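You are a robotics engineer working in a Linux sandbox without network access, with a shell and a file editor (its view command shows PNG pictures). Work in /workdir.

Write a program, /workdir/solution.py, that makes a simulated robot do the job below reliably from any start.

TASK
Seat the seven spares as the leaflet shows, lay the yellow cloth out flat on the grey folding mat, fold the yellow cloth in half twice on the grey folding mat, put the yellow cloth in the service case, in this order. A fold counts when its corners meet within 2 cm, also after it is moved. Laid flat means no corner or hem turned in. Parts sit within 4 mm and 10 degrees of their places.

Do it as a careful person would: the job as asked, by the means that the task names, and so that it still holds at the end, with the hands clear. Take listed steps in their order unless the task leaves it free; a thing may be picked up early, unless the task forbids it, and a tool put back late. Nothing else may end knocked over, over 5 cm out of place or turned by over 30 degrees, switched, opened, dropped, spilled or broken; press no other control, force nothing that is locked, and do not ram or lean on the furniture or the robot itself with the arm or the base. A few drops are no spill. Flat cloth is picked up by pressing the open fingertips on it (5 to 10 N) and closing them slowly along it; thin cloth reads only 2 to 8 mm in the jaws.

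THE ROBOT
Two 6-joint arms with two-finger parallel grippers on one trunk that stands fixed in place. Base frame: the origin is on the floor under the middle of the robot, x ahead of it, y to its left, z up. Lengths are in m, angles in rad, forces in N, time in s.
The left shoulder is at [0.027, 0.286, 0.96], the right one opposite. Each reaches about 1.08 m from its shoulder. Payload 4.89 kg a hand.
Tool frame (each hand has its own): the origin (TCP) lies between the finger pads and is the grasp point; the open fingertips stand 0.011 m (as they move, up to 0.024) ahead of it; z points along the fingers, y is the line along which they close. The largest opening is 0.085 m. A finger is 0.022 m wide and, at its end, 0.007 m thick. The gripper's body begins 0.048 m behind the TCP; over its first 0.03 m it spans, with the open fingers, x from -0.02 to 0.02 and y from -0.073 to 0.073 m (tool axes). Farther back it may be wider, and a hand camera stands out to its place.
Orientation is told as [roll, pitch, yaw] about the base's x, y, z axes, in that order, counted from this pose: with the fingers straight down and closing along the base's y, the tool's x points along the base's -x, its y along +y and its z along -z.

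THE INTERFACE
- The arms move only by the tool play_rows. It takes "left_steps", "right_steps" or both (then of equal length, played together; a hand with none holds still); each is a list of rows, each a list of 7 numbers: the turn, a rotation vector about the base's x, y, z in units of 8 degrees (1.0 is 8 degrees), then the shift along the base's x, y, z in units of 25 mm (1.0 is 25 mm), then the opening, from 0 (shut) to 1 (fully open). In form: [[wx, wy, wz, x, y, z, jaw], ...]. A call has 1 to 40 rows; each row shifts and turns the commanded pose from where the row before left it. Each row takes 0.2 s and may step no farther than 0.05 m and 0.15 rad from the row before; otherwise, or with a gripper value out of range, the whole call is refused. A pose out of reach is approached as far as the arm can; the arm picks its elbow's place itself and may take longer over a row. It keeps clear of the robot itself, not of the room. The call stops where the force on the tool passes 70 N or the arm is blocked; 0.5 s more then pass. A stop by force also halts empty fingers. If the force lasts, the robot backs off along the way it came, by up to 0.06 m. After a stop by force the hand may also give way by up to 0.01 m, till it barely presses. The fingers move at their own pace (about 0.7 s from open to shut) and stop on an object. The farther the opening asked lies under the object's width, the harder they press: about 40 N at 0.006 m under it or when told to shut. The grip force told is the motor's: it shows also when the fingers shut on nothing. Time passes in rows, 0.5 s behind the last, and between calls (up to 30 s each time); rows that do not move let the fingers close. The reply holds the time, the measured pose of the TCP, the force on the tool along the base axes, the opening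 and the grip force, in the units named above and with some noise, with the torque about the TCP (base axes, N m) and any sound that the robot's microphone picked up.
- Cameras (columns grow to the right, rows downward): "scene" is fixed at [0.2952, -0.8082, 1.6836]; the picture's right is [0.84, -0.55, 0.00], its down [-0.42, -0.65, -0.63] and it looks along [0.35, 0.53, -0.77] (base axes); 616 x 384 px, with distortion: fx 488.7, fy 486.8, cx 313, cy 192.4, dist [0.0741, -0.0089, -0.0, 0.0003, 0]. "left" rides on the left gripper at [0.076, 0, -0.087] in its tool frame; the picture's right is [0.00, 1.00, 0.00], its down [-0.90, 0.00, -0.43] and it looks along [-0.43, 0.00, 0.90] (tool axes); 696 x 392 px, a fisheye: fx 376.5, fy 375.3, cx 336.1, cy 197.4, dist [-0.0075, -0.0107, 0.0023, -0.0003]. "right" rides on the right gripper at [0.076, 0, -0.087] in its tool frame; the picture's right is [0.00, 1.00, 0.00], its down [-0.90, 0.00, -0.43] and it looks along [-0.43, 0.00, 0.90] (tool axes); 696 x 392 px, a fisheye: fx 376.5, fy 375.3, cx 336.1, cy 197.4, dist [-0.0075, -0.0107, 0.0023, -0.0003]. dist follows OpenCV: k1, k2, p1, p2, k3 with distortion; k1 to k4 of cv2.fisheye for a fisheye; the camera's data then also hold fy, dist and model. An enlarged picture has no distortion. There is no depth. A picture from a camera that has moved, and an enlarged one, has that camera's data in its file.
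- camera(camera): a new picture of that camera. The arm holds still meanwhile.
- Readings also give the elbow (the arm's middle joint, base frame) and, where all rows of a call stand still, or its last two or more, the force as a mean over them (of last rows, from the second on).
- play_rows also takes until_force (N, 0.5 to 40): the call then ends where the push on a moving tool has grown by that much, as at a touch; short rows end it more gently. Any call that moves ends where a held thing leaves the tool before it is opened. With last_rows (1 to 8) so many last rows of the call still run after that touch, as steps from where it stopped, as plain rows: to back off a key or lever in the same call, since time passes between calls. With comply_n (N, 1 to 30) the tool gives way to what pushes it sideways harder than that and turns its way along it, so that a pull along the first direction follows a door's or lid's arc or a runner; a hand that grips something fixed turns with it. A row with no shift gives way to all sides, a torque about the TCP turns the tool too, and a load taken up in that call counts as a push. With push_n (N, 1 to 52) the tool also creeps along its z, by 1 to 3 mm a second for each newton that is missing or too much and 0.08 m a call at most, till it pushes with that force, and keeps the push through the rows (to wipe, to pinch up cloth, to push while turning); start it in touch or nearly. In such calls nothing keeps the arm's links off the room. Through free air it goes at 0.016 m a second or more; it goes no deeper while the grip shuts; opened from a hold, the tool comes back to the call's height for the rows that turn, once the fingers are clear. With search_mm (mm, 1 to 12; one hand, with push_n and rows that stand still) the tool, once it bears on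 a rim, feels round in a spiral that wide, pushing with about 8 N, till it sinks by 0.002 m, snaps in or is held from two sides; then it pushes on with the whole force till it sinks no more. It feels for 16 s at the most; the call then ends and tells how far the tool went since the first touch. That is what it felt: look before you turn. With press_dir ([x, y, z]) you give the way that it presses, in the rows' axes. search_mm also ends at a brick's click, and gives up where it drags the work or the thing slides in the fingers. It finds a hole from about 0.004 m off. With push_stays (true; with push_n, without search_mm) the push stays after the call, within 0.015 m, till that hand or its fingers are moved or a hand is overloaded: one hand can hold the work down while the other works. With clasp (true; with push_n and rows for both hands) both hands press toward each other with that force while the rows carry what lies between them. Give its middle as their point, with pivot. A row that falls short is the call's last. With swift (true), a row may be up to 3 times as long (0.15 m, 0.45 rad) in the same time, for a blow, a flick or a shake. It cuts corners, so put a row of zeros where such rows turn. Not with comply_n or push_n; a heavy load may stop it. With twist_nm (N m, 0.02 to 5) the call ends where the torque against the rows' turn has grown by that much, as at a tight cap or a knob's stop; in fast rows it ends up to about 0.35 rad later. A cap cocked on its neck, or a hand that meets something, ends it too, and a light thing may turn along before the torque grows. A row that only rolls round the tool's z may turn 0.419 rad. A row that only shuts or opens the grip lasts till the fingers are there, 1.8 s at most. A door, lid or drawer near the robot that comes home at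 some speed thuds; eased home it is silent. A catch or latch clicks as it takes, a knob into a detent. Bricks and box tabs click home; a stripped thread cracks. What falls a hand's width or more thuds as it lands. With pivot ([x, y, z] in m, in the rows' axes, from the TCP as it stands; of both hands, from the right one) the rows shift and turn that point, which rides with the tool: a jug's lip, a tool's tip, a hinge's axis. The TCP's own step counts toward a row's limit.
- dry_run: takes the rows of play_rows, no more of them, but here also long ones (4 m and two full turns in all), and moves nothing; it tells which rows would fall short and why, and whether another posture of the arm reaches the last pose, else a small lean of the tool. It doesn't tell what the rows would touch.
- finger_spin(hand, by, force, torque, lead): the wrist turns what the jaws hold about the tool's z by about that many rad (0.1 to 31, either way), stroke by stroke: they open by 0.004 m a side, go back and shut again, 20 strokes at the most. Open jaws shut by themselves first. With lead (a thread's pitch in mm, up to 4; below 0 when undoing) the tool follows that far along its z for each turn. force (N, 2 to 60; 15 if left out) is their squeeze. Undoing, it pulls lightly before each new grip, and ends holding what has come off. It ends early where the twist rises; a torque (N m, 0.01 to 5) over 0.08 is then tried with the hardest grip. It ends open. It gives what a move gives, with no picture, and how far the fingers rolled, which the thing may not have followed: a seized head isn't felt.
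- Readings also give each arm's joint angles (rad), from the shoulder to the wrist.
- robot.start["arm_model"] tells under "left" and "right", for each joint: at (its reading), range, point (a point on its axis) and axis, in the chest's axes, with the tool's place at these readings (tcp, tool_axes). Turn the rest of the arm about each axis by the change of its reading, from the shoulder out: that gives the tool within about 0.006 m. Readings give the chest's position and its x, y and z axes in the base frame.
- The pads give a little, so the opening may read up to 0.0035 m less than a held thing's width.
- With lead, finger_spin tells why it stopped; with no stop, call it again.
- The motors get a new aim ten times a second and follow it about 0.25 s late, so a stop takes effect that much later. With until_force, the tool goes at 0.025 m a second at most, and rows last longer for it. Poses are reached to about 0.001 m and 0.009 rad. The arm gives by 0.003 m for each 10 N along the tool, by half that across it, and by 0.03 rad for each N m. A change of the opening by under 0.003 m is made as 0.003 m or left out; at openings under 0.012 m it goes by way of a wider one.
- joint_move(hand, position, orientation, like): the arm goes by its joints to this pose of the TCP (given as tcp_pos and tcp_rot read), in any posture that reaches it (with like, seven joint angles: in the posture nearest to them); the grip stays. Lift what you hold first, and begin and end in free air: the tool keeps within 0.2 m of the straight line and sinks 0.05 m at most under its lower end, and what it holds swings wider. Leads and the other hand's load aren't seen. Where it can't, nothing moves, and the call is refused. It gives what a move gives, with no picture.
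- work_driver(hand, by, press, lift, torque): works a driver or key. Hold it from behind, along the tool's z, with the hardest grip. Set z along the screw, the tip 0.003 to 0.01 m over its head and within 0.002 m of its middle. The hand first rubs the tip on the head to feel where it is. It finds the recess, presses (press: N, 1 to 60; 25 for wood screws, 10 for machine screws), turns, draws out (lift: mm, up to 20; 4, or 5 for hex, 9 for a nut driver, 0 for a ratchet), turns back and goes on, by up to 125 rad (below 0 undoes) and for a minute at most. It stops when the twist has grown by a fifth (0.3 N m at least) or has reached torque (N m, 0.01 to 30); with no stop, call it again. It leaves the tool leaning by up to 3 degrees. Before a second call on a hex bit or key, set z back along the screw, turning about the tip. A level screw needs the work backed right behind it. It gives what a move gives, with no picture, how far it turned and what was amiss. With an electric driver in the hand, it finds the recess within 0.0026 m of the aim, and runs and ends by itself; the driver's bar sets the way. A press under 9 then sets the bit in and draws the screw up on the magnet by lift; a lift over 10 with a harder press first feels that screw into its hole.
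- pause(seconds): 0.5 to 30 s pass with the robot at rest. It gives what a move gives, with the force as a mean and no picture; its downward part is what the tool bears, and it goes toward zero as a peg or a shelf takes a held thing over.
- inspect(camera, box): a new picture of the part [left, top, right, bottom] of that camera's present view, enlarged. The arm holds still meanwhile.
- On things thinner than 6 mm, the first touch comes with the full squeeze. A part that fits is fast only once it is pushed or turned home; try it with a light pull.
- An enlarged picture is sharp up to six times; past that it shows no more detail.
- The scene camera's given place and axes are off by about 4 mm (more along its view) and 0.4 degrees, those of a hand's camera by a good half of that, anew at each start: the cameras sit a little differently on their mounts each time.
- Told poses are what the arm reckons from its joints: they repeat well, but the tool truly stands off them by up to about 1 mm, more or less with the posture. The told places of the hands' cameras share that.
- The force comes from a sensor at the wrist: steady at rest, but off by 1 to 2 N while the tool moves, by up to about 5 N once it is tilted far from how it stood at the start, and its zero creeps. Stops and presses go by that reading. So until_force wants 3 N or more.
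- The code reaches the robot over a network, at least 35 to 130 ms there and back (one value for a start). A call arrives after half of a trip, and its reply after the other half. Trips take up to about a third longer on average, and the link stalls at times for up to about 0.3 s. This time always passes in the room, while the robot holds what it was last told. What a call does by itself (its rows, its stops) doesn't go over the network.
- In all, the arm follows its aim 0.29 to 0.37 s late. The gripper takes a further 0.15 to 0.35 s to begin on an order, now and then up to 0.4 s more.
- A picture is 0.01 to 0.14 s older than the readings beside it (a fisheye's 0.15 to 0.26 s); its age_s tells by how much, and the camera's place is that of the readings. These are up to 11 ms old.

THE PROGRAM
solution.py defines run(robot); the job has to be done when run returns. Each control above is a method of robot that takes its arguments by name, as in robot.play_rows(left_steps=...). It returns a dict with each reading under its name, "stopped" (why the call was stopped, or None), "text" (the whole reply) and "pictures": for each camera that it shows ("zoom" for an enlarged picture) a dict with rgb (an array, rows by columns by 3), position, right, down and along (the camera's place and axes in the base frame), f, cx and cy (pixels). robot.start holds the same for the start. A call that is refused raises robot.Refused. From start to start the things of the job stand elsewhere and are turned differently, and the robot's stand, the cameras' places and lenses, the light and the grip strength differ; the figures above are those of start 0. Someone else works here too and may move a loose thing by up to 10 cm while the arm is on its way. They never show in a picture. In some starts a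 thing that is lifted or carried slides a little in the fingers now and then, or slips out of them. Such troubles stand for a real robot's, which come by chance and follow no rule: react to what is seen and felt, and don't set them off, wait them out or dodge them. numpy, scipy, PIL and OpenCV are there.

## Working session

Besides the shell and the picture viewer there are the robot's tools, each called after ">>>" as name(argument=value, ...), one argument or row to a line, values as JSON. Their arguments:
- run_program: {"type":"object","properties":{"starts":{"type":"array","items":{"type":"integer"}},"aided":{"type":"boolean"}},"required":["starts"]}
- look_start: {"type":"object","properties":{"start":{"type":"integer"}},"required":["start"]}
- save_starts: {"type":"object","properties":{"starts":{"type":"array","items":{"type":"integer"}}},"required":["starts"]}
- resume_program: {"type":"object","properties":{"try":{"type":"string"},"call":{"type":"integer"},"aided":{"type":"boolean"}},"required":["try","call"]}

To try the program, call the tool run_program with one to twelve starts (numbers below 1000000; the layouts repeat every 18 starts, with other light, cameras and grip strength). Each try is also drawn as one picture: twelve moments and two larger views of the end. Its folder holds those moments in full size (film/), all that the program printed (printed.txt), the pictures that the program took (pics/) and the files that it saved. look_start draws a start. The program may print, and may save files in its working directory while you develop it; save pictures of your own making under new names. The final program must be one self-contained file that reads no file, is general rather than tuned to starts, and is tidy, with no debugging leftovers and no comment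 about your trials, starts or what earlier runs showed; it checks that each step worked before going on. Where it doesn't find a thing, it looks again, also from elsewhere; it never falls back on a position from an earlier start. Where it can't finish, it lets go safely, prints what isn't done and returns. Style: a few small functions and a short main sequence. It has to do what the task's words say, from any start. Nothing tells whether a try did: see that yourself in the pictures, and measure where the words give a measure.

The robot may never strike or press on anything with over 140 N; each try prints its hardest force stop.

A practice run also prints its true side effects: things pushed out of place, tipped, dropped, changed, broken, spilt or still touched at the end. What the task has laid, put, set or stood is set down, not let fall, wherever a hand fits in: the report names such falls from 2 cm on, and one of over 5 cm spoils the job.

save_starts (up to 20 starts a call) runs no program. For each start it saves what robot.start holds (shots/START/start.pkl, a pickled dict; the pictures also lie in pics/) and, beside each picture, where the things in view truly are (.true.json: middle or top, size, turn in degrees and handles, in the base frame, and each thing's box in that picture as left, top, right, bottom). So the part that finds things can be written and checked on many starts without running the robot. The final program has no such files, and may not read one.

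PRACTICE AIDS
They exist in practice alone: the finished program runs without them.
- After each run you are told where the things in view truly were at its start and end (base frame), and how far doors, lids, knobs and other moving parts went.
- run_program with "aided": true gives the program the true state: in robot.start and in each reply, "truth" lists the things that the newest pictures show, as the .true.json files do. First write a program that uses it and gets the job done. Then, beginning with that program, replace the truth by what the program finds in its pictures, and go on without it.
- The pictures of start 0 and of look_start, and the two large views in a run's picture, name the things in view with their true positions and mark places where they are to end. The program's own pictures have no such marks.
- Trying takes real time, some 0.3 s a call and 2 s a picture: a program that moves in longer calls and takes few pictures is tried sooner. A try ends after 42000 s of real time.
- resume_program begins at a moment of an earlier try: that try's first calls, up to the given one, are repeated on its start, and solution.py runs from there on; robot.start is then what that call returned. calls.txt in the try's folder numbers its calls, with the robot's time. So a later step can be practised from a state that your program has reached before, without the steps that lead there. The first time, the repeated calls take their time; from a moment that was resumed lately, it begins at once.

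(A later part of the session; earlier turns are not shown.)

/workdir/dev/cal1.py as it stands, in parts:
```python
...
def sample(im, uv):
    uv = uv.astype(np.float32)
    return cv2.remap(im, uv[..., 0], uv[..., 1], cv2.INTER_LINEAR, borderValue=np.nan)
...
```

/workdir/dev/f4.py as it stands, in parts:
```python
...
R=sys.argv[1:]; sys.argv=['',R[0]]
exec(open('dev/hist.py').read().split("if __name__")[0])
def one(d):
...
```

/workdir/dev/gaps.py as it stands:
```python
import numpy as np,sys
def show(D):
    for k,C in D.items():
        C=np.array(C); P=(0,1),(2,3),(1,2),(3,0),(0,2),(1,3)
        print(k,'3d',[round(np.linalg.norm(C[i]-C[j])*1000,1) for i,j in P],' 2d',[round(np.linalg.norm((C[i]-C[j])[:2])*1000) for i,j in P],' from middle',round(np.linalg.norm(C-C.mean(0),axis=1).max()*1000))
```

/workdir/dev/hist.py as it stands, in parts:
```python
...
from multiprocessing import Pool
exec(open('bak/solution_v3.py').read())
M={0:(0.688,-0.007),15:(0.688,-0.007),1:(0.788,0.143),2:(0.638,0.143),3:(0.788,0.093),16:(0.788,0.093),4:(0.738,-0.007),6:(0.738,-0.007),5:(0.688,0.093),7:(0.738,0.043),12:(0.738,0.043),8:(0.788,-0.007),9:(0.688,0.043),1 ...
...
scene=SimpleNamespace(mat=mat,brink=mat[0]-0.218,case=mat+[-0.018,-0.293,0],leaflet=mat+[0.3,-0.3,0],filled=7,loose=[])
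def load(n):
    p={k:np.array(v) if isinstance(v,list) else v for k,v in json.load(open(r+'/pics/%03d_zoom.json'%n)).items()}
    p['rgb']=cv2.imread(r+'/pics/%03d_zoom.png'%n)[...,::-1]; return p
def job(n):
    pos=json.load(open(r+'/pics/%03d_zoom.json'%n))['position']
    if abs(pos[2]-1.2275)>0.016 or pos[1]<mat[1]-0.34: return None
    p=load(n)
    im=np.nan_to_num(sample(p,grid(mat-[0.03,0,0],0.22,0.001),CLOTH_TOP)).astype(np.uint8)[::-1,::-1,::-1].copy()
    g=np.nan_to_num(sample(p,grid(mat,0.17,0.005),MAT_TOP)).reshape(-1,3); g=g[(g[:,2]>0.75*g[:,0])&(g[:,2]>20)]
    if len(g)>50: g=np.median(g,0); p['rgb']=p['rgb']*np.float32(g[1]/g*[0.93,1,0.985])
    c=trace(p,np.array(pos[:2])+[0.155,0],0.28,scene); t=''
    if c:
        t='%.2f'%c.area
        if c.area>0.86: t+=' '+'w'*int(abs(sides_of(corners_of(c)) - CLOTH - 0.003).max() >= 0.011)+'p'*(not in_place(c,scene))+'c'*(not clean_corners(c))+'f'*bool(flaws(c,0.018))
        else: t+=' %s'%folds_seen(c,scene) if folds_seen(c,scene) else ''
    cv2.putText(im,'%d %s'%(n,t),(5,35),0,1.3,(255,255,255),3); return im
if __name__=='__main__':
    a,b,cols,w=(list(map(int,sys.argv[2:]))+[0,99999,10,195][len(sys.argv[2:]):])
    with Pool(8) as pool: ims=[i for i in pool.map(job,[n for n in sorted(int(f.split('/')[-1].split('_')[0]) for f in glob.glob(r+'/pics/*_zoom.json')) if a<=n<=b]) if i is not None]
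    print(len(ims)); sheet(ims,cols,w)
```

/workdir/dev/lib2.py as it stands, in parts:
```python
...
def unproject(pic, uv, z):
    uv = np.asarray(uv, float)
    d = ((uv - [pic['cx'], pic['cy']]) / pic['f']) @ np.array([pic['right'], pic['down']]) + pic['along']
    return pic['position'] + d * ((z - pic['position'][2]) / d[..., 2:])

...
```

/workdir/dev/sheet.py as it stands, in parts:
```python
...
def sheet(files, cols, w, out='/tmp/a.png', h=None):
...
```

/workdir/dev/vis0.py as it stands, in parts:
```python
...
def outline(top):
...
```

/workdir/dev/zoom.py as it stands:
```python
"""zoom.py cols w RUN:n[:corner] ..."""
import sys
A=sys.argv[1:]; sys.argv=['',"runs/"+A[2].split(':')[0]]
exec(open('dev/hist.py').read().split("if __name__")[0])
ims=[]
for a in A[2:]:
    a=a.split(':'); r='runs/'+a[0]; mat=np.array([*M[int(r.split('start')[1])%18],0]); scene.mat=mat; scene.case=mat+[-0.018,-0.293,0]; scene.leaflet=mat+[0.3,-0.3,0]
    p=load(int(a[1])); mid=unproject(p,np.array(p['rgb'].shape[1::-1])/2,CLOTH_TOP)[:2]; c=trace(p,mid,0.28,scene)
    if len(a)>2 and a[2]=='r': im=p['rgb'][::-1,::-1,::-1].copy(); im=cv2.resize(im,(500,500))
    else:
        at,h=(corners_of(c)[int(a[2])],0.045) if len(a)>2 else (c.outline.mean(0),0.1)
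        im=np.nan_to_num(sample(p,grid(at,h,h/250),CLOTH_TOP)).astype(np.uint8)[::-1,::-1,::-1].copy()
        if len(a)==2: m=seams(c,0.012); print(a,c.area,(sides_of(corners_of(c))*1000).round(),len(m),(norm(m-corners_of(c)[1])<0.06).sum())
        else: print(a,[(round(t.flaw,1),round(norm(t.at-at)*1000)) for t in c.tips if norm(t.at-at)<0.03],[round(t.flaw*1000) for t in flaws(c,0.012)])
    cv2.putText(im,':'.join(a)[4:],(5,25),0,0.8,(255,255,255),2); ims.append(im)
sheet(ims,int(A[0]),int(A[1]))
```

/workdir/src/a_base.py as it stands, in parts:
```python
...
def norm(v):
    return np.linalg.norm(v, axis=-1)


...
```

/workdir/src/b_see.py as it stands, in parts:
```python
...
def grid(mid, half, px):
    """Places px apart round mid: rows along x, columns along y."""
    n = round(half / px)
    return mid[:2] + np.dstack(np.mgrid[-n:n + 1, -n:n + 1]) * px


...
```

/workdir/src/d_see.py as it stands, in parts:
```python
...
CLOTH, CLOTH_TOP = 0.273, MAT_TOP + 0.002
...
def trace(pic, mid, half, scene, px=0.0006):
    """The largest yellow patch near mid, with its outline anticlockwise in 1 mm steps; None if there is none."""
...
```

>>> run_program(
  starts=[204,205,207,208,209,210,213,217,218,242,248,269],
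)

```text
start 204: the program ran to its end; ended at 807 s after 433 calls; force stops 0; side effects: none; picture: runs/158_start204/film.png
truly, at the start (base frame, m): oil bottle middle [0.673, -0.433, 0.782], turned -173.0 degrees; grease pot middle [0.717, -0.503, 0.762], turned -128.0 degrees; filter cartridge middle [0.586, -0.608, 0.764], turned 53.0 degrees; spare relay middle [0.827, -0.57, 0.762], turned -104.0 degrees; shock absorber middle [0.548, -0.555, 0.77], turned 123.0 degrees; suction cup middle [0.577, -0.484, 0.761], turned 6.0 degrees; suction cup middle [0.79, -0.458, 0.761], turned -117.0 degrees; yellow cloth middle [0.728, 0.305, 0.753], its own corners [[0.757, 0.38, 0.741], [0.699, 0.302, 0.741], [0.668, 0.191, 0.741], [0.647, 0.298, 0.766]], 24% lying open; grey folding mat top [0.738, -0.007, 0.742], turned -90.0 degrees; case top [0.661, -0.3, 0.744], turned -90.0 degrees; service case middle [0.72, -0.3, 0.752], turned -90.0 degrees
truly, at the end (base frame, m): oil bottle middle [0.842, -0.237, 0.786], turned 128.0 degrees; grease pot middle [0.839, -0.299, 0.766], turned -168.0 degrees; filter cartridge middle [0.842, -0.362, 0.769], turned 63.0 degrees; spare relay middle [0.784, -0.277, 0.766], turned -180.0 degrees; shock absorber middle [0.783, -0.324, 0.774], turned 122.0 degrees; suction cup middle [0.787, -0.368, 0.765], turned -75.0 degrees; suction cup middle [0.786, -0.231, 0.765], turned -176.0 degrees; yellow cloth middle [0.665, -0.301, 0.751], its own corners [[0.722, -0.37, 0.755], [0.725, -0.368, 0.746], [0.723, -0.367, 0.745], [0.726, -0.358, 0.745]], 24% lying open; grey folding mat top [0.738, -0.007, 0.742], turned -90.0 degrees; case top [0.661, -0.3, 0.744], turned -90.0 degrees
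Done: the spares are seated and the folded cloth is in the case.

start 205: the program ran to its end; ended at 790 s after 457 calls; force stops 0; side effects: none; picture: runs/158_start205/film.png
truly, at the start (base frame, m): oil bottle middle [0.706, -0.586, 0.782], turned 12.0 degrees; grease pot middle [0.834, -0.428, 0.762], turned 146.0 degrees; filter cartridge middle [0.678, -0.408, 0.764], turned -180.0 degrees; spare relay middle [0.714, -0.457, 0.762], turned 127.0 degrees; shock absorber middle [0.579, -0.393, 0.77], turned -14.0 degrees; suction cup middle [0.631, -0.455, 0.761], turned 70.0 degrees; suction cup middle [0.784, -0.562, 0.761], turned -161.0 degrees; yellow cloth middle [0.682, 0.306, 0.756], its own corners [[0.668, 0.399, 0.741], [0.664, 0.311, 0.741], [0.666, 0.166, 0.743], [0.779, 0.339, 0.741]], 31% lying open; grey folding mat top [0.738, 0.043, 0.742], turned -90.0 degrees; case top [0.661, -0.25, 0.744], turned -90.0 degrees; service case middle [0.72, -0.25, 0.752], turned -90.0 degrees
truly, at the end (base frame, m): oil bottle middle [0.842, -0.191, 0.786], turned 73.0 degrees; grease pot middle [0.838, -0.25, 0.766], turned 97.0 degrees; filter cartridge middle [0.841, -0.314, 0.769], turned -160.0 degrees; spare relay middle [0.784, -0.229, 0.766], turned 180.0 degrees; shock absorber middle [0.782, -0.276, 0.774], turned -14.0 degrees; suction cup middle [0.787, -0.182, 0.765], turned 9.0 degrees; suction cup middle [0.786, -0.32, 0.765], turned 119.0 degrees; yellow cloth middle [0.663, -0.247, 0.75], its own corners [[0.723, -0.319, 0.746], [0.719, -0.316, 0.745], [0.724, -0.306, 0.745], [0.715, -0.32, 0.748]], 25% lying open; grey folding mat top [0.738, 0.043, 0.742], turned -90.0 degrees; case top [0.66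, -0.251, 0.744], turned -90.0 degrees
Done: the spares are seated and the folded cloth is in the case.

start 207: the program ran to its end; ended at 847 s after 451 calls; force stops 0; side effects: none; picture: runs/158_start207/film.png
truly, at the start (base frame, m): oil bottle middle [0.596, -0.418, 0.782], turned -74.0 degrees; grease pot middle [0.727, -0.577, 0.762], turned 83.0 degrees; filter cartridge middle [0.535, -0.46, 0.764], turned -36.0 degrees; spare relay middle [0.771, -0.384, 0.762], turned -3.0 degrees; shock absorber middle [0.689, -0.383, 0.77], turned -36.0 degrees; suction cup middle [0.827, -0.437, 0.761], turned 128.0 degrees; suction cup middle [0.541, -0.405, 0.761], turned -92.0 degrees; yellow cloth middle [0.605, 0.3, 0.759], its own corners [[0.656, 0.361, 0.741], [0.65, 0.301, 0.741], [0.52, 0.244, 0.741], [0.649, 0.259, 0.741]], 24% lying open; grey folding mat top [0.688, 0.043, 0.742], turned -90.0 degrees; case top [0.611, -0.25, 0.744], turned -90.0 degrees; service case middle [0.67, -0.25, 0.752], turned -90.0 degrees
truly, at the end (base frame, m): oil bottle middle [0.792, -0.189, 0.786], turned -135.0 degrees; grease pot middle [0.788, -0.25, 0.766], turned 33.0 degrees; filter cartridge middle [0.792, -0.313, 0.768], turned -76.0 degrees; spare relay middle [0.733, -0.228, 0.766], turned -180.0 degrees; shock absorber middle [0.733, -0.275, 0.774], turned -36.0 degrees; suction cup middle [0.735, -0.182, 0.765], turned 65.0 degrees; suction cup middle [0.736, -0.32, 0.765], turned -172.0 degrees; yellow cloth middle [0.614, -0.253, 0.75], its own corners [[0.673, -0.323, 0.749], [0.674, -0.322, 0.746], [0.665, -0.317, 0.745], [0.669, -0.325, 0.753]], 25% lying open; grey folding mat top [0.688, 0.043, 0.742],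 turned -90.0 degrees; case top [0.611, -0.25, 0.744], turned -90.0 degrees
Done: the spares are seated and the folded cloth is in the case.

start 208: the program ran to its end; ended at 755 s after 408 calls; force stops 0; side effects: none; picture: runs/158_start208/film.png
truly, at the start (base frame, m): oil bottle middle [0.764, -0.508, 0.782], turned 168.0 degrees; grease pot middle [0.708, -0.406, 0.762], turned 177.0 degrees; filter cartridge middle [0.862, -0.275, 0.764], turned -8.0 degrees; spare relay middle [0.506, -0.426, 0.762], turned 57.0 degrees; shock absorber middle [0.662, -0.48, 0.77], turned -15.0 degrees; suction cup middle [0.529, -0.495, 0.761], turned -21.0 degrees; suction cup middle [0.713, -0.599, 0.761], turned -133.0 degrees; yellow cloth middle [0.73, 0.33, 0.758], its own corners [[0.724, 0.414, 0.741], [0.71, 0.339, 0.742], [0.743, 0.205, 0.743], [0.643, 0.31, 0.741]], 29% lying open; grey folding mat top [0.688, 0.043, 0.742], turned -90.0 degrees; case top [0.611, -0.25, 0.744], turned -90.0 degrees; service case middle [0.67, -0.25, 0.752], turned -90.0 degrees
truly, at the end (base frame, m): oil bottle middle [0.792, -0.188, 0.786], turned 107.0 degrees; grease pot middle [0.79, -0.252, 0.766], turned 177.0 degrees; filter cartridge middle [0.792, -0.313, 0.769], turned -9.0 degrees; spare relay middle [0.734, -0.228, 0.766], turned 0.0 degrees; shock absorber middle [0.733, -0.275, 0.774], turned -15.0 degrees; suction cup middle [0.736, -0.321, 0.765], turned -101.0 degrees; suction cup middle [0.736, -0.183, 0.765], turned 167.0 degrees; yellow cloth middle [0.618, -0.252, 0.75], its own corners [[0.678, -0.319, 0.758], [0.68, -0.316, 0.752], [0.676, -0.317, 0.748], [0.673, -0.316, 0.746]], 25% lying open; grey folding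 mat top [0.688, 0.043, 0.742], turned -90.0 degrees; case top [0.611, -0.25, 0.744], turned -90.0 degrees
Done: the spares are seated and the folded cloth is in the case.

start 209: the program ran to its end; ended at 702 s after 384 calls; force stops 0; side effects: none; picture: runs/158_start209/film.png
truly, at the start (base frame, m): oil bottle middle [0.803, -0.431, 0.782], turned 118.0 degrees; grease pot middle [0.537, -0.457, 0.762], turned 60.0 degrees; filter cartridge middle [0.811, -0.483, 0.764], turned -111.0 degrees; spare relay middle [0.727, -0.472, 0.762], turned 104.0 degrees; shock absorber middle [0.649, -0.605, 0.77], turned 89.0 degrees; suction cup middle [0.751, -0.567, 0.761], turned -89.0 degrees; suction cup middle [0.665, -0.525, 0.761], turned -108.0 degrees; yellow cloth middle [0.686, 0.376, 0.754], its own corners [[0.705, 0.445, 0.741], [0.659, 0.373, 0.741], [0.619, 0.259, 0.741], [0.605, 0.367, 0.758]], 25% lying open; grey folding mat top [0.688, 0.043, 0.742], turned -90.0 degrees; case top [0.611, -0.25, 0.744], turned -90.0 degrees; service case middle [0.67, -0.25, 0.752], turned -90.0 degrees
truly, at the end (base frame, m): oil bottle middle [0.792, -0.189, 0.786], turned 59.0 degrees; grease pot middle [0.788, -0.25, 0.766], turned 10.0 degrees; filter cartridge middle [0.792, -0.312, 0.768], turned -62.0 degrees; spare relay middle [0.734, -0.227, 0.766], turned -180.0 degrees; shock absorber middle [0.734, -0.275, 0.774], turned 89.0 degrees; suction cup middle [0.736, -0.182, 0.765], turned -150.0 degrees; suction cup middle [0.735, -0.32, 0.765], turned 172.0 degrees; yellow cloth middle [0.61, -0.249, 0.75], its own corners [[0.674, -0.314, 0.748], [0.671, -0.314, 0.747], [0.674, -0.314, 0.745], [0.664, -0.319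, 0.752]], 26% lying open; grey folding mat top [0.688, 0.043, 0.742], turned -90.0 degrees; case top [0.611, -0.25, 0.744], turned -90.0 degrees
Done: the spares are seated and the folded cloth is in the case.

start 210: the program ran to its end; ended at 795 s after 441 calls; force stops 0; side effects: none; picture: runs/158_start210/film.png
truly, at the start (base frame, m): oil bottle middle [0.884, -0.511, 0.782], turned -78.0 degrees; grease pot middle [0.577, -0.48, 0.762], turned -122.0 degrees; filter cartridge middle [0.588, -0.416, 0.764], turned -89.0 degrees; spare relay middle [0.734, -0.395, 0.762], turned 105.0 degrees; shock absorber middle [0.796, -0.54, 0.77], turned -61.0 degrees; suction cup middle [0.629, -0.556, 0.761], turned 43.0 degrees; suction cup middle [0.948, -0.373, 0.761], turned 165.0 degrees; yellow cloth middle [0.7, 0.299, 0.758], its own corners [[0.691, 0.383, 0.741], [0.677, 0.3, 0.742], [0.701, 0.168, 0.743], [0.615, 0.303, 0.745]], 29% lying open; grey folding mat top [0.738, 0.043, 0.742], turned -90.0 degrees; case top [0.661, -0.25, 0.744], turned -90.0 degrees; service case middle [0.72, -0.25, 0.752], turned -90.0 degrees
truly, at the end (base frame, m): oil bottle middle [0.842, -0.188, 0.786], turned -137.0 degrees; grease pot middle [0.839, -0.249, 0.766], turned -173.0 degrees; filter cartridge middle [0.842, -0.312, 0.769], turned -138.0 degrees; spare relay middle [0.785, -0.228, 0.766], turned 90.0 degrees; shock absorber middle [0.783, -0.274, 0.774], turned -63.0 degrees; suction cup middle [0.787, -0.319, 0.765], turned -37.0 degrees; suction cup middle [0.786, -0.181, 0.765], turned 105.0 degrees; yellow cloth middle [0.666, -0.256, 0.749], its own corners [[0.72, -0.328, 0.752], [0.723, -0.326, 0.748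], [0.726, -0.325, 0.746], [0.724, -0.324, 0.745]], 25% lying open; grey folding mat top [0.738, 0.043, 0.742], turned -90.0 degrees; case top [0.661, -0.25, 0.744], turned -90.0 degrees
Done: the spares are seated and the folded cloth is in the case.

start 213: the program ran to its end; ended at 2058 s after 1041 calls; force stops 0; side effects: none; picture: runs/158_start213/film.png
truly, at the start (base frame, m): oil bottle middle [0.71, -0.474, 0.782], turned 166.0 degrees; grease pot middle [0.831, -0.489, 0.762], turned 71.0 degrees; filter cartridge middle [0.586, -0.5, 0.764], turned -41.0 degrees; spare relay middle [0.639, -0.533, 0.762], turned -82.0 degrees; shock absorber middle [0.861, -0.587, 0.77], turned 22.0 degrees; suction cup middle [0.514, -0.566, 0.761], turned 69.0 degrees; suction cup middle [0.702, -0.641, 0.761], turned 84.0 degrees; yellow cloth middle [0.691, 0.24, 0.758], its own corners [[0.68, 0.316, 0.741], [0.675, 0.236, 0.741], [0.702, 0.107, 0.743], [0.612, 0.228, 0.741]], 24% lying open; grey folding mat top [0.688, -0.007, 0.742], turned -90.0 degrees; case top [0.611, -0.3, 0.744], turned -90.0 degrees; service case middle [0.67, -0.3, 0.752], turned -90.0 degrees
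truly, at the end (base frame, m): oil bottle middle [0.793, -0.236, 0.786], turned 105.0 degrees; grease pot middle [0.789, -0.298, 0.766], turned 20.0 degrees; filter cartridge middle [0.792, -0.361, 0.769], turned -41.0 degrees; spare relay middle [0.735, -0.277, 0.766], turned -180.0 degrees; shock absorber middle [0.734, -0.323, 0.774], turned 22.0 degrees; suction cup middle [0.737, -0.367, 0.765], turned -11.0 degrees; suction cup middle [0.736, -0.23, 0.765], turned 24.0 degrees; yellow cloth middle [0.612, -0.306, 0.748], its own corners [[0.676, -0.363, 0.745], [0.669, -0.363, 0.756], [0.676, -0.361, 0.748], [0.675, -0.362, 0.747]], 26% lying open; grey folding mat top [0.688, -0.007, 0.742], turned -90.0 degrees; case top [0.611, -0.3, 0.744], turned -90.0 degrees
Done: the spares are seated and the folded cloth is in the case.

start 217: the program ran to its end; ended at 906 s after 493 calls; force stops 0; side effects: none; picture: runs/158_start217/film.png
truly, at the start (base frame, m): oil bottle middle [0.94, -0.318, 0.782], turned -106.0 degrees; grease pot middle [0.653, -0.298, 0.762], turned 153.0 degrees; filter cartridge middle [0.619, -0.382, 0.764], turned -80.0 degrees; spare relay middle [0.674, -0.489, 0.762], turned -115.0 degrees; shock absorber middle [0.721, -0.434, 0.77], turned 25.0 degrees; suction cup middle [0.855, -0.424, 0.761], turned -136.0 degrees; suction cup middle [0.769, -0.311, 0.761], turned -42.0 degrees; yellow cloth middle [0.759, 0.424, 0.756], its own corners [[0.757, 0.506, 0.741], [0.727, 0.439, 0.742], [0.779, 0.29, 0.743], [0.815, 0.422, 0.741]], 22% lying open; grey folding mat top [0.788, 0.143, 0.742], turned -90.0 degrees; case top [0.711, -0.15, 0.744], turned -90.0 degrees; service case middle [0.77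, -0.15, 0.752], turned -90.0 degrees
truly, at the end (base frame, m): oil bottle middle [0.891, -0.085, 0.786], turned -164.0 degrees; grease pot middle [0.888, -0.148, 0.766], turned 101.0 degrees; filter cartridge middle [0.892, -0.211, 0.769], turned -79.0 degrees; spare relay middle [0.834, -0.126, 0.766], turned -180.0 degrees; shock absorber middle [0.834, -0.173, 0.774], turned 24.0 degrees; suction cup middle [0.835, -0.079, 0.765], turned 164.0 degrees; suction cup middle [0.835, -0.217, 0.765], turned -121.0 degrees; yellow cloth middle [0.708, -0.153, 0.75], its own corners [[0.772, -0.221, 0.746], [0.762, -0.221, 0.746], [0.761, -0.222, 0.745], [0.767, -0.218, 0.75]], 26% lying open; grey folding mat top [0.788, 0.143, 0.742], turned -90.0 degrees; case top [0.711, -0.149, 0.744], turned -90.0 degrees
Done: the spares are seated and the folded cloth is in the case.

start 218: the program ran to its end; ended at 1446 s after 749 calls; force stops 0; side effects: none; picture: runs/158_start218/film.png
truly, at the start (base frame, m): oil bottle middle [0.721, -0.407, 0.782], turned 119.0 degrees; grease pot middle [0.813, -0.306, 0.762], turned 61.0 degrees; filter cartridge middle [0.666, -0.455, 0.764], turned -89.0 degrees; spare relay middle [0.461, -0.425, 0.762], turned 104.0 degrees; shock absorber middle [0.487, -0.337, 0.77], turned 34.0 degrees; suction cup middle [0.615, -0.368, 0.761], turned 58.0 degrees; suction cup middle [0.552, -0.362, 0.761], turned -19.0 degrees; yellow cloth middle [0.602, 0.428, 0.756], its own corners [[0.614, 0.514, 0.741], [0.58, 0.437, 0.741], [0.576, 0.295, 0.743], [0.517, 0.453, 0.744]], 29% lying open; grey folding mat top [0.638, 0.143, 0.742], turned -90.0 degrees; case top [0.561, -0.15, 0.744], turned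 -90.0 degrees; service case middle [0.62, -0.15, 0.752], turned -90.0 degrees
truly, at the end (base frame, m): oil bottle middle [0.743, -0.087, 0.786], turned 58.0 degrees; grease pot middle [0.738, -0.149, 0.766], turned 7.0 degrees; filter cartridge middle [0.742, -0.211, 0.769], turned -90.0 degrees; spare relay middle [0.684, -0.126, 0.766], turned 180.0 degrees; shock absorber middle [0.683, -0.173, 0.774], turned 34.0 degrees; suction cup middle [0.686, -0.218, 0.765], turned -21.0 degrees; suction cup middle [0.687, -0.08, 0.765], turned -79.0 degrees; yellow cloth middle [0.564, -0.154, 0.75], its own corners [[0.621, -0.217, 0.751], [0.627, -0.214, 0.749], [0.624, -0.221, 0.746], [0.622, -0.22, 0.745]], 25% lying open; grey folding mat top [0.638, 0.143, 0.742], turned -90.0 degrees; case top [0.561, -0.15, 0.744], turned -90.0 degrees
Done: the spares are seated and the folded cloth is in the case.

start 242: the program ran to its end; ended at 964 s after 511 calls; force stops 0; side effects: none; picture: runs/158_start242/film.png
truly, at the start (base frame, m): oil bottle middle [0.915, -0.437, 0.782], turned -35.0 degrees; grease pot middle [0.866, -0.615, 0.762], turned 156.0 degrees; filter cartridge middle [0.664, -0.47, 0.764], turned -76.0 degrees; spare relay middle [0.787, -0.508, 0.762], turned 1.0 degrees; shock absorber middle [0.716, -0.5, 0.77], turned 161.0 degrees; suction cup middle [0.672, -0.546, 0.761], turned 86.0 degrees; suction cup middle [0.764, -0.58, 0.761], turned 141.0 degrees; yellow cloth middle [0.816, 0.244, 0.756], its own corners [[0.833, 0.31, 0.741], [0.793, 0.242, 0.742], [0.776, 0.12, 0.749], [0.844, 0.247, 0.774]], 20% lying open; grey folding mat top [0.788, -0.007, 0.742], turned -90.0 degrees; case top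 [0.711, -0.3, 0.744], turned -90.0 degrees; service case middle [0.77, -0.3, 0.752], turned -90.0 degrees
truly, at the end (base frame, m): oil bottle middle [0.892, -0.238, 0.786], turned -95.0 degrees; grease pot middle [0.888, -0.3, 0.766], turned 106.0 degrees; filter cartridge middle [0.893, -0.362, 0.769], turned -96.0 degrees; spare relay middle [0.834, -0.276, 0.766], turned 90.0 degrees; shock absorber middle [0.833, -0.324, 0.774], turned 161.0 degrees; suction cup middle [0.837, -0.37, 0.765], turned 6.0 degrees; suction cup middle [0.837, -0.232, 0.765], turned -109.0 degrees; yellow cloth middle [0.715, -0.305, 0.749], its own corners [[0.77, -0.365, 0.746], [0.764, -0.365, 0.745], [0.775, -0.367, 0.749], [0.774, -0.368, 0.748]], 26% lying open; grey folding mat top [0.788, -0.007, 0.742], turned -90.0 degrees; case top [0.711, -0.3, 0.744], turned -90.0 degrees
Done: the spares are seated and the folded cloth is in the case.

start 248: the program ran to its end; ended at 938 s after 507 calls; force stops 0; side effects: none; picture: runs/158_start248/film.png
truly, at the start (base frame, m): oil bottle middle [0.74, -0.381, 0.782], turned -55.0 degrees; grease pot middle [0.772, -0.297, 0.762], turned 154.0 degrees; filter cartridge middle [0.901, -0.245, 0.764], turned 14.0 degrees; spare relay middle [0.696, -0.284, 0.762], turned 16.0 degrees; shock absorber middle [0.582, -0.279, 0.77], turned -59.0 degrees; suction cup middle [0.528, -0.294, 0.761], turned 20.0 degrees; suction cup middle [0.531, -0.45, 0.761], turned 20.0 degrees; yellow cloth middle [0.675, 0.438, 0.757], its own corners [[0.701, 0.497, 0.741], [0.661, 0.436, 0.742], [0.589, 0.335, 0.743], [0.711, 0.442, 0.769]], 20% lying open; grey folding mat top [0.688, 0.193, 0.742],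 turned -90.0 degrees; case top [0.611, -0.1, 0.744], turned -90.0 degrees; service case middle [0.67, -0.1, 0.752], turned -90.0 degrees
truly, at the end (base frame, m): oil bottle middle [0.791, -0.037, 0.786], turned -115.0 degrees; grease pot middle [0.789, -0.099, 0.766], turned 84.0 degrees; filter cartridge middle [0.791, -0.163, 0.768], turned 13.0 degrees; spare relay middle [0.734, -0.077, 0.766], turned -90.0 degrees; shock absorber middle [0.734, -0.123, 0.774], turned -59.0 degrees; suction cup middle [0.736, -0.17, 0.765], turned -60.0 degrees; suction cup middle [0.735, -0.032, 0.765], turned -40.0 degrees; yellow cloth middle [0.618, -0.106, 0.748], its own corners [[0.675, -0.17, 0.745], [0.675, -0.169, 0.751], [0.673, -0.17, 0.752], [0.665, -0.166, 0.745]], 26% lying open; grey folding mat top [0.688, 0.193, 0.742], turned -90.0 degrees; case top [0.611, -0.1, 0.744], turned -90.0 degrees
Done: the spares are seated and the folded cloth is in the case.

start 269: the program ran to its end; ended at 789 s after 446 calls; force stops 0; side effects: none; picture: runs/158_start269/film.png
truly, at the start (base frame, m): oil bottle middle [0.477, -0.294, 0.782], turned -4.0 degrees; grease pot middle [0.381, -0.353, 0.762], turned -58.0 degrees; filter cartridge middle [0.485, -0.496, 0.764], turned 82.0 degrees; spare relay middle [0.562, -0.474, 0.762], turned 3.0 degrees; shock absorber middle [0.65, -0.379, 0.77], turned -166.0 degrees; suction cup middle [0.568, -0.39, 0.761], turned 111.0 degrees; suction cup middle [0.623, -0.282, 0.761], turned -71.0 degrees; yellow cloth middle [0.442, 0.478, 0.756], its own corners [[0.406, 0.552, 0.741], [0.406, 0.464, 0.743], [0.455, 0.348, 0.741], [0.505, 0.466, 0.747]], 23% lying open; grey folding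 mat top [0.488, 0.143, 0.742], turned -90.0 degrees; case top [0.411, -0.15, 0.744], turned -90.0 degrees; service case middle [0.47, -0.15, 0.752], turned -90.0 degrees; leaflet middle [0.81, -0.159, 0.873], turned -91.0 degrees
truly, at the end (base frame, m): oil bottle middle [0.593, -0.088, 0.786], turned -65.0 degrees; grease pot middle [0.588, -0.15, 0.766], turned -108.0 degrees; filter cartridge middle [0.592, -0.212, 0.768], turned 82.0 degrees; spare relay middle [0.535, -0.127, 0.766], turned 90.0 degrees; shock absorber middle [0.535, -0.175, 0.774], turned -150.0 degrees; suction cup middle [0.536, -0.082, 0.765], turned 51.0 degrees; suction cup middle [0.536, -0.219, 0.765], turned -91.0 degrees; yellow cloth middle [0.413, -0.153, 0.748], its own corners [[0.479, -0.219, 0.749], [0.477, -0.22, 0.746], [0.473, -0.219, 0.745], [0.473, -0.221, 0.752]], 25% lying open; grey folding mat top [0.488, 0.143, 0.742], turned -90.0 degrees; case top [0.411, -0.15, 0.744], turned -90.0 degrees
Done: the spares are seated and the folded cloth is in the case.
```

```bash
cd /workdir && python3 - <<'EOF'
exec(open('dev/gaps.py').read())
show({204:[[0.722, -0.37, 0.755], [0.725, -0.368, 0.746], [0.723, -0.367, 0.745], [0.726, -0.358, 0.745]],
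205:[[0.723, -0.319, 0.746], [0.719, -0.316, 0.745], [0.724, -0.306, 0.745], [0.715, -0.32, 0.748]],
207:[[0.673, -0.323, 0.749], [0.674, -0.322, 0.746], [0.665, -0.317, 0.745], [0.669, -0.325, 0.753]],
208:[[0.678, -0.319, 0.758], [0.68, -0.316, 0.752], [0.676, -0.317, 0.748], [0.673, -0.316, 0.746]],
209:[[0.674, -0.314, 0.748], [0.671, -0.314, 0.747], [0.674, -0.314, 0.745], [0.664, -0.319, 0.752]],
210:[[0.72, -0.328, 0.752], [0.723, -0.326, 0.748], [0.726, -0.325, 0.746], [0.724, -0.324, 0.745]],
213:[[0.676, -0.363, 0.745], [0.669, -0.363, 0.756], [0.676, -0.361, 0.748], [0.675, -0.362, 0.747]],
217:[[0.772, -0.221, 0.746], [0.762, -0.221, 0.746], [0.761, -0.222, 0.745], [0.767, -0.218, 0.75]],
218:[[0.621, -0.217, 0.751], [0.627, -0.214, 0.749], [0.624, -0.221, 0.746], [0.622, -0.22, 0.745]],
242:[[0.77, -0.365, 0.746], [0.764, -0.365, 0.745], [0.775, -0.367, 0.749], [0.774, -0.368, 0.748]],
248:[[0.675, -0.17, 0.745], [0.675, -0.169, 0.751], [0.673, -0.17, 0.752], [0.665, -0.166, 0.745]],
269:[[0.479, -0.219, 0.749], [0.477, -0.22, 0.746], [0.473, -0.219, 0.745], [0.473, -0.221, 0.752]]})
# oil, grease, filter, relay, shock, cup, cup ; case top
S={204:([842,-237,839,-299,842,-362,784,-277,783,-324,787,-368,786,-231],[661,-300]),
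205:([842,-191,838,-250,841,-314,784,-229,782,-276,786,-320,787,-182],[660,-251]),
207:([792,-189,788,-250,792,-313,733,-228,733,-275,736,-320,735,-182],[611,-250]),
208:([792,-188,790,-252,792,-313,734,-228,733,-275,736,-321,736,-183],[611,-250]),
209:([792,-189,788,-250,792,-312,734,-227,734,-275,735,-320,736,-182],[611,-250]),
210:([842,-188,839,-249,842,-312,785,-228,783,-274,787,-319,786,-181],[661,-250]),
213:([793,-236,789,-298,792,-361,735,-277,734,-323,737,-367,736,-230],[611,-300]),
217:([891,-85,888,-148,892,-211,834,-126,834,-173,835,-217,835,-79],[711,-149]),
218:([743,-87,738,-149,742,-211,684,-126,683,-173,686,-218,687,-80],[561,-150]),
242:([892,-238,888,-300,893,-362,834,-276,833,-324,837,-370,837,-232],[711,-300]),
248:([791,-37,789,-99,791,-163,734,-77,734,-123,736,-170,735,-32],[611,-100]),
269:([593,-88,588,-150,592,-212,535,-127,535,-175,536,-219,536,-82],[411,-150])}
P=np.array([(122.5,62),(119.5,0),(122.5,-62),(64.5,23),(64.5,-24),(66.5,-69),(66.5,69)])
for k,(a,c) in S.items(): print(k,np.linalg.norm(np.reshape(a,(7,2))-c-[59,0]-P,axis=1).max().round(1),end='; ')
EOF
cat > dev/stages.py <<'EOF'
"""last flat / once / twice / stowed view of final-build runs"""
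import sys,glob
R=sys.argv[1:]; sys.argv=['',R[0]]
exec(open('dev/hist.py').read().split("if __name__")[0].replace('solution_v3','solution_v4'))
def one(d):
    global r
    r=d; mat=np.array([*M[int(r.split('start')[1])%18],0]); scene.mat=mat; scene.case=mat+[-0.018,-0.293,0]; scene.leaflet=mat+[0.3,-0.3,0]; scene.brink=mat[0]-0.218
    ns=sorted(int(f.split('/')[-1].split('_')[0]) for f in glob.glob(r+'/pics/*_zoom.json'))[::-1]; out={}
    for n in ns[:40]:
        p=load(n)
        if p['position'][2]<1.205: continue
        mid=unproject(p,np.array(p['rgb'].shape[1::-1])/2,CLOTH_TOP)[:2]; c=trace(p,mid,0.28,scene)
        if not c: continue
        k=0 if c.area>0.8 else 1 if c.area>0.4 else 2 if mid[1]>mat[1]-0.2 else 3
        if k not in out:
            at,h=[(mat,0.19),(c.outline.mean(0),0.17),(c.outline.mean(0),0.1),(scene.case,0.17)][k]
            im=np.nan_to_num(sample(p,grid(at,h,h/250),CLOTH_TOP)).astype(np.uint8)[::-1,::-1,::-1].copy(); cv2.putText(im,'%s:%d'%(d.split('start')[1],n),(5,35),0,1.3,(255,255,255),3); out[k]=cv2.resize(im,(500,500))
        if k==0: break
    return [out[k] for k in range(4)]
with Pool(8) as pool: sheet(sum(pool.map(one,R),[]),8,245)
EOF
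python3 dev/stages.py runs/158_*
```

```text
204 3d [np.float64(9.7), np.float64(9.5), np.float64(2.4), np.float64(16.1), np.float64(10.5), np.float64(10.1)]  2d [4, 9, 2, 13, 3, 10]  from middle 9
205 3d [np.float64(5.1), np.float64(16.9), np.float64(11.2), np.float64(8.3), np.float64(13.1), np.float64(6.4)]  2d [5, 17, 11, 8, 13, 6]  from middle 10
207 3d [np.float64(3.3), np.float64(12.0), np.float64(10.3), np.float64(6.0), np.float64(10.8), np.float64(9.1)]  2d [1, 9, 10, 4, 10, 6]  from middle 8
208 3d [np.float64(7.0), np.float64(3.7), np.float64(5.7), np.float64(13.3), np.float64(10.4), np.float64(9.2)]  2d [4, 3, 4, 6, 3, 7]  from middle 7
209 3d [np.float64(3.2), np.float64(13.2), np.float64(3.6), np.float64(11.9), np.float64(3.0), np.float64(9.9)]  2d [3, 11, 3, 11, 0, 9]  from middle 9
210 3d [np.float64(5.4), np.float64(2.4), np.float64(3.7), np.float64(9.0), np.float64(9.0), np.float64(3.7)]  2d [4, 2, 3, 6, 7, 2]  from middle 6
213 3d [np.float64(13.0), np.float64(1.7), np.float64(10.8), np.float64(2.4), np.float64(3.6), np.float64(10.9)]  2d [7, 1, 7, 1, 2, 6]  from middle 9
217 3d [np.float64(10.0), np.float64(8.8), np.float64(1.7), np.float64(7.1), np.float64(11.1), np.float64(7.1)]  2d [10, 7, 1, 6, 11, 6]  from middle 7
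218 3d [np.float64(7.0), np.float64(2.4), np.float64(8.2), np.float64(6.8), np.float64(7.1), np.float64(8.8)]  2d [7, 2, 8, 3, 5, 8]  from middle 5
242 3d [np.float64(6.1), np.float64(1.7), np.float64(11.9), np.float64(5.4), np.float64(6.2), np.float64(10.9)]  2d [6, 1, 11, 5, 5, 10]  from middle 7
248 3d [np.float64(6.1), np.float64(11.4), np.float64(2.4), np.float64(10.8), np.float64(7.3), np.float64(12.0)]  2d [1, 9, 2, 11, 2, 10]  from middle 8
269 3d [np.float64(3.7), np.float64(7.3), np.float64(4.2), np.float64(7.0), np.float64(7.2), np.float64(7.3)]  2d [2, 2, 4, 6, 6, 4]  from middle 5
204 1.5; 205 2.1; 207 1.8; 208 2.1; 209 1.8; 210 1.5; 213 2.1; 217 2.5; 218 1.8; 242 1.5; 248 1.8; 269 1.5; 
```

View /tmp/a.png

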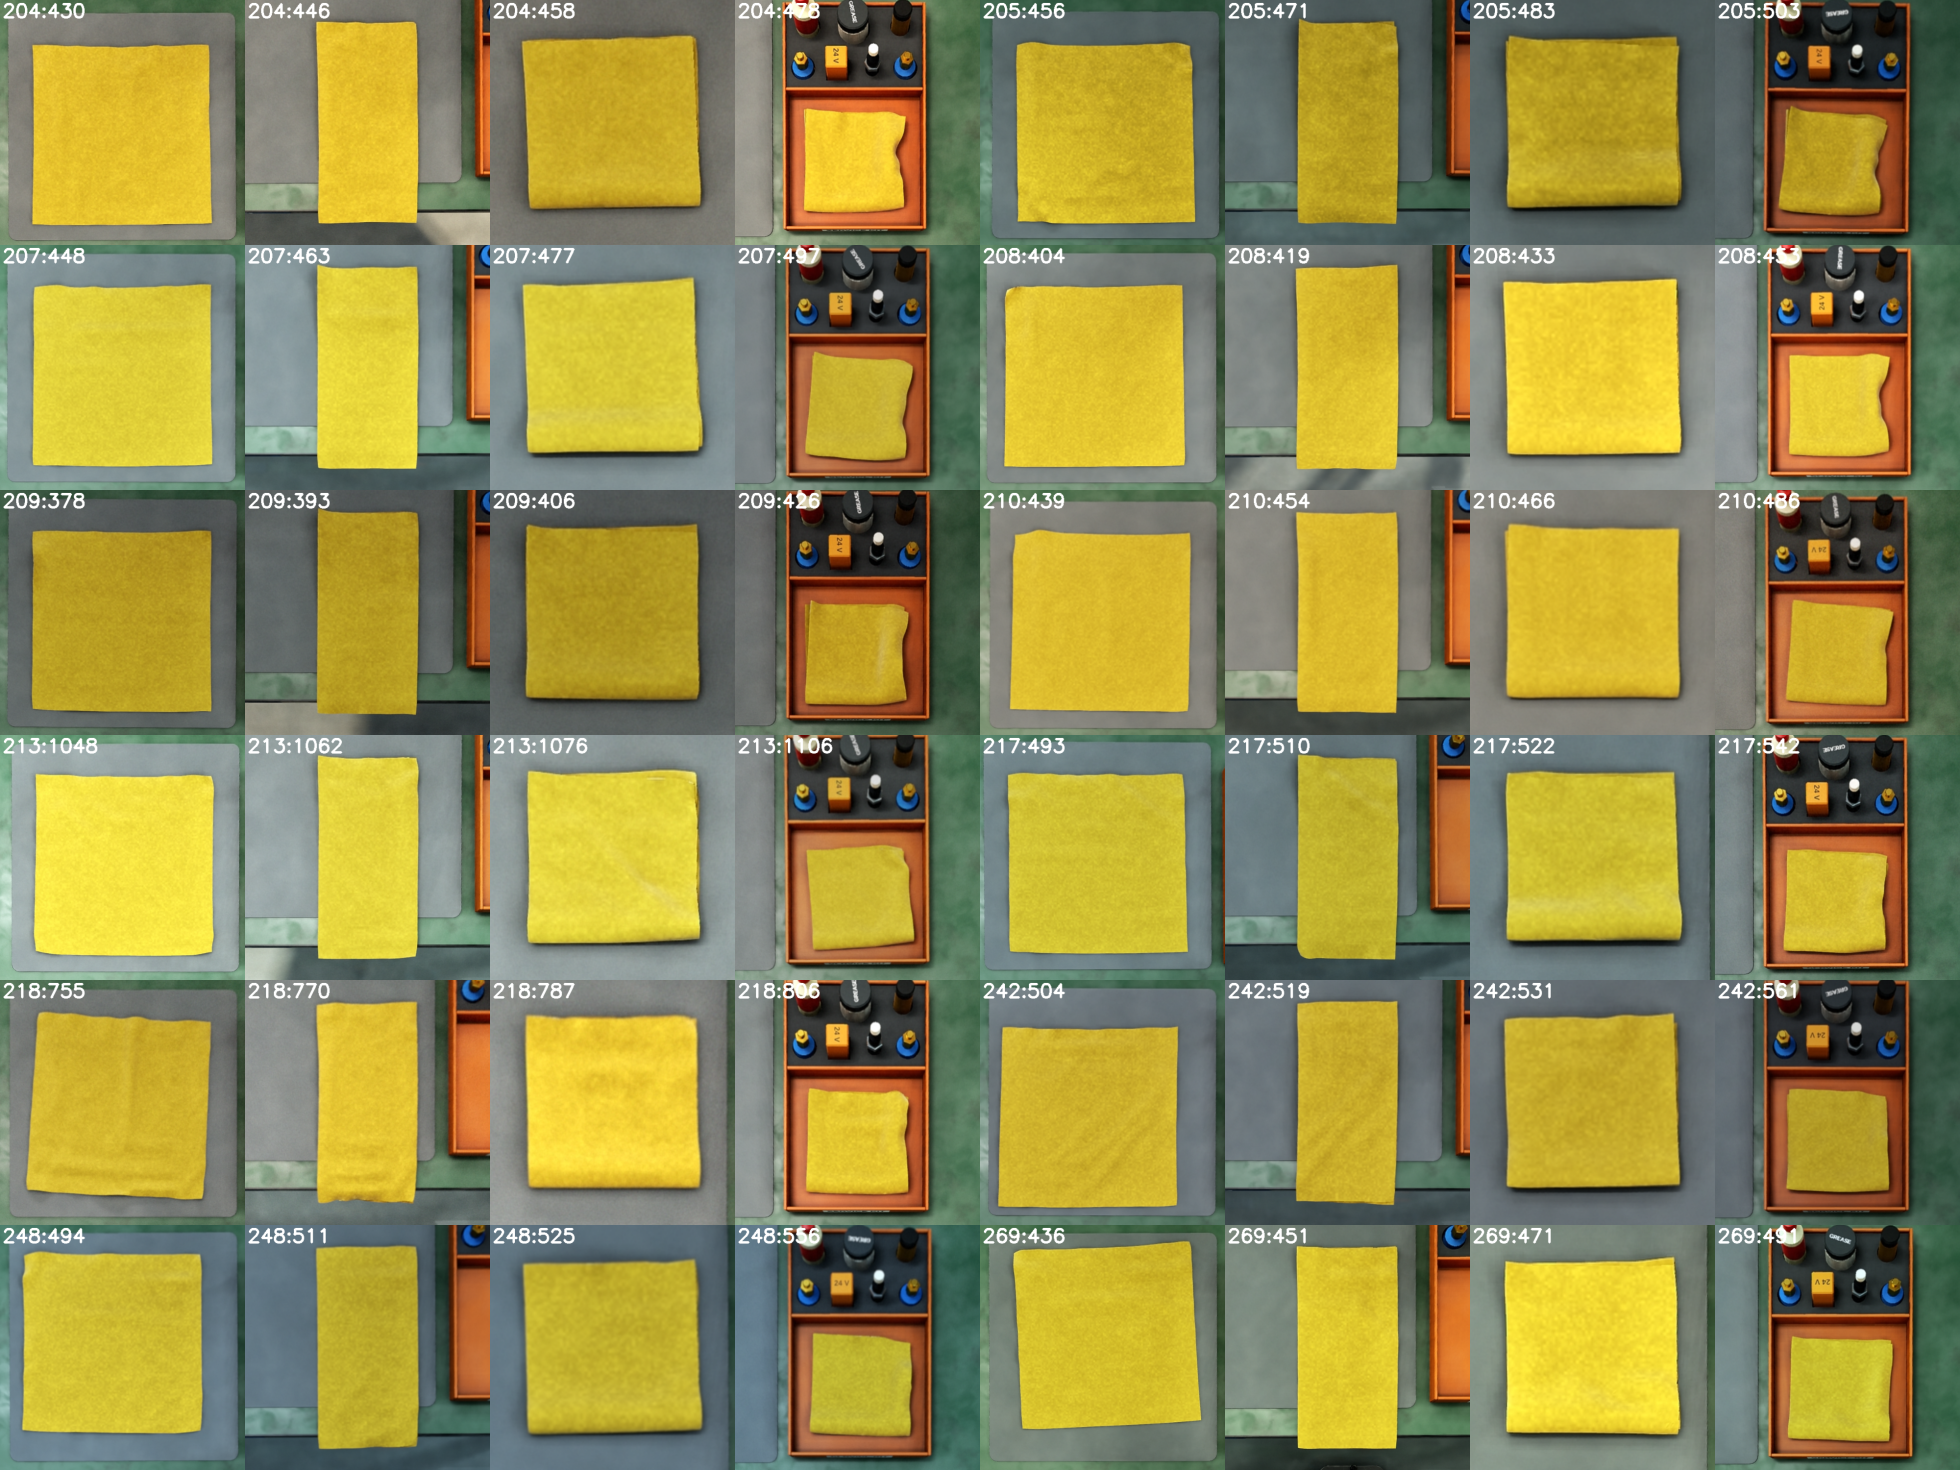

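```bash
cd /workdir && sed -i 's/solution_v3/solution_v4/' dev/hist.py && python3 dev/zoom.py 5 300 158_start205:456:1 158_start205:456:2 158_start205:456:3 158_start208:404:2 158_start210:439:2 158_start213:1048:0 158_start213:1048:1 158_start213:1048:3 158_start248:494:2 158_start269:436:2 && cp /tmp/a.png /tmp/c1.png; python3 dev/hist.py runs/158_start213 0 9999 10 170 && cp /tmp/a.png /tmp/c2.png; python3 dev/hist.py runs/158_start218 0 9999 10 170 && cp /tmp/a.png /tmp/c3.png
python3 - <<'EOF'
import glob,json,cv2,numpy as np
a,b=cv2.imread('/tmp/c2.png'),cv2.imread('/tmp/c3.png'); cv2.imwrite('/tmp/c4.png',np.vstack([a,b]))
for d in sorted(glob.glob('/workdir/runs/158_*')):
    L=[l.split() for l in open(d+'/calls.txt')]; T=[float(l[1]) for l in L if l[3]=='inspect']
    F=sorted(glob.glob(d+'/pics/*_zoom.json'),key=lambda f:int(f.split('/')[-1].split('_')[0])); Y=[json.load(open(f))['position'][1] for f in F]
    k=next(i for i in range(20,len(F)) if Y[i]>0.22); print(d[-3:],'zooms before cloth',k,F[k].split('/')[-1],'t',T[k])
EOF
```

```text
['158_start205', '456', '1'] [(np.float64(1.8), 5)] []
['158_start205', '456', '2'] [(np.float64(1.1), 3)] []
['158_start205', '456', '3'] [(np.float64(0.2), 4)] []
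['158_start208', '404', '2'] [(np.float64(2.3), 7)] []
['158_start210', '439', '2'] [(np.float64(1.0), 7)] []
['158_start213', '1048', '0'] [(np.float64(1.6), 7)] []
['158_start213', '1048', '1'] [(np.float64(1.2), 3)] []
['158_start213', '1048', '3'] [(np.float64(1.3), 7)] []
['158_start248', '494', '2'] [(np.float64(0.5), 4)] []
['158_start269', '436', '2'] [(np.float64(1.4), 3)] []
48
29
204 zooms before cloth 44 289_zoom.json t 385.3
205 zooms before cloth 51 366_zoom.json t 472.6
207 zooms before cloth 44 285_zoom.json t 397.7
208 zooms before cloth 44 290_zoom.json t 401.8
209 zooms before cloth 44 289_zoom.json t 396.0
210 zooms before cloth 60 348_zoom.json t 472.9
213 zooms before cloth 53 324_zoom.json t 428.9
217 zooms before cloth 68 400_zoom.json t 569.8
218 zooms before cloth 53 327_zoom.json t 431.4
242 zooms before cloth 60 368_zoom.json t 532.8
248 zooms before cloth 44 285_zoom.json t 386.5
269 zooms before cloth 51 318_zoom.json t 439.5
```

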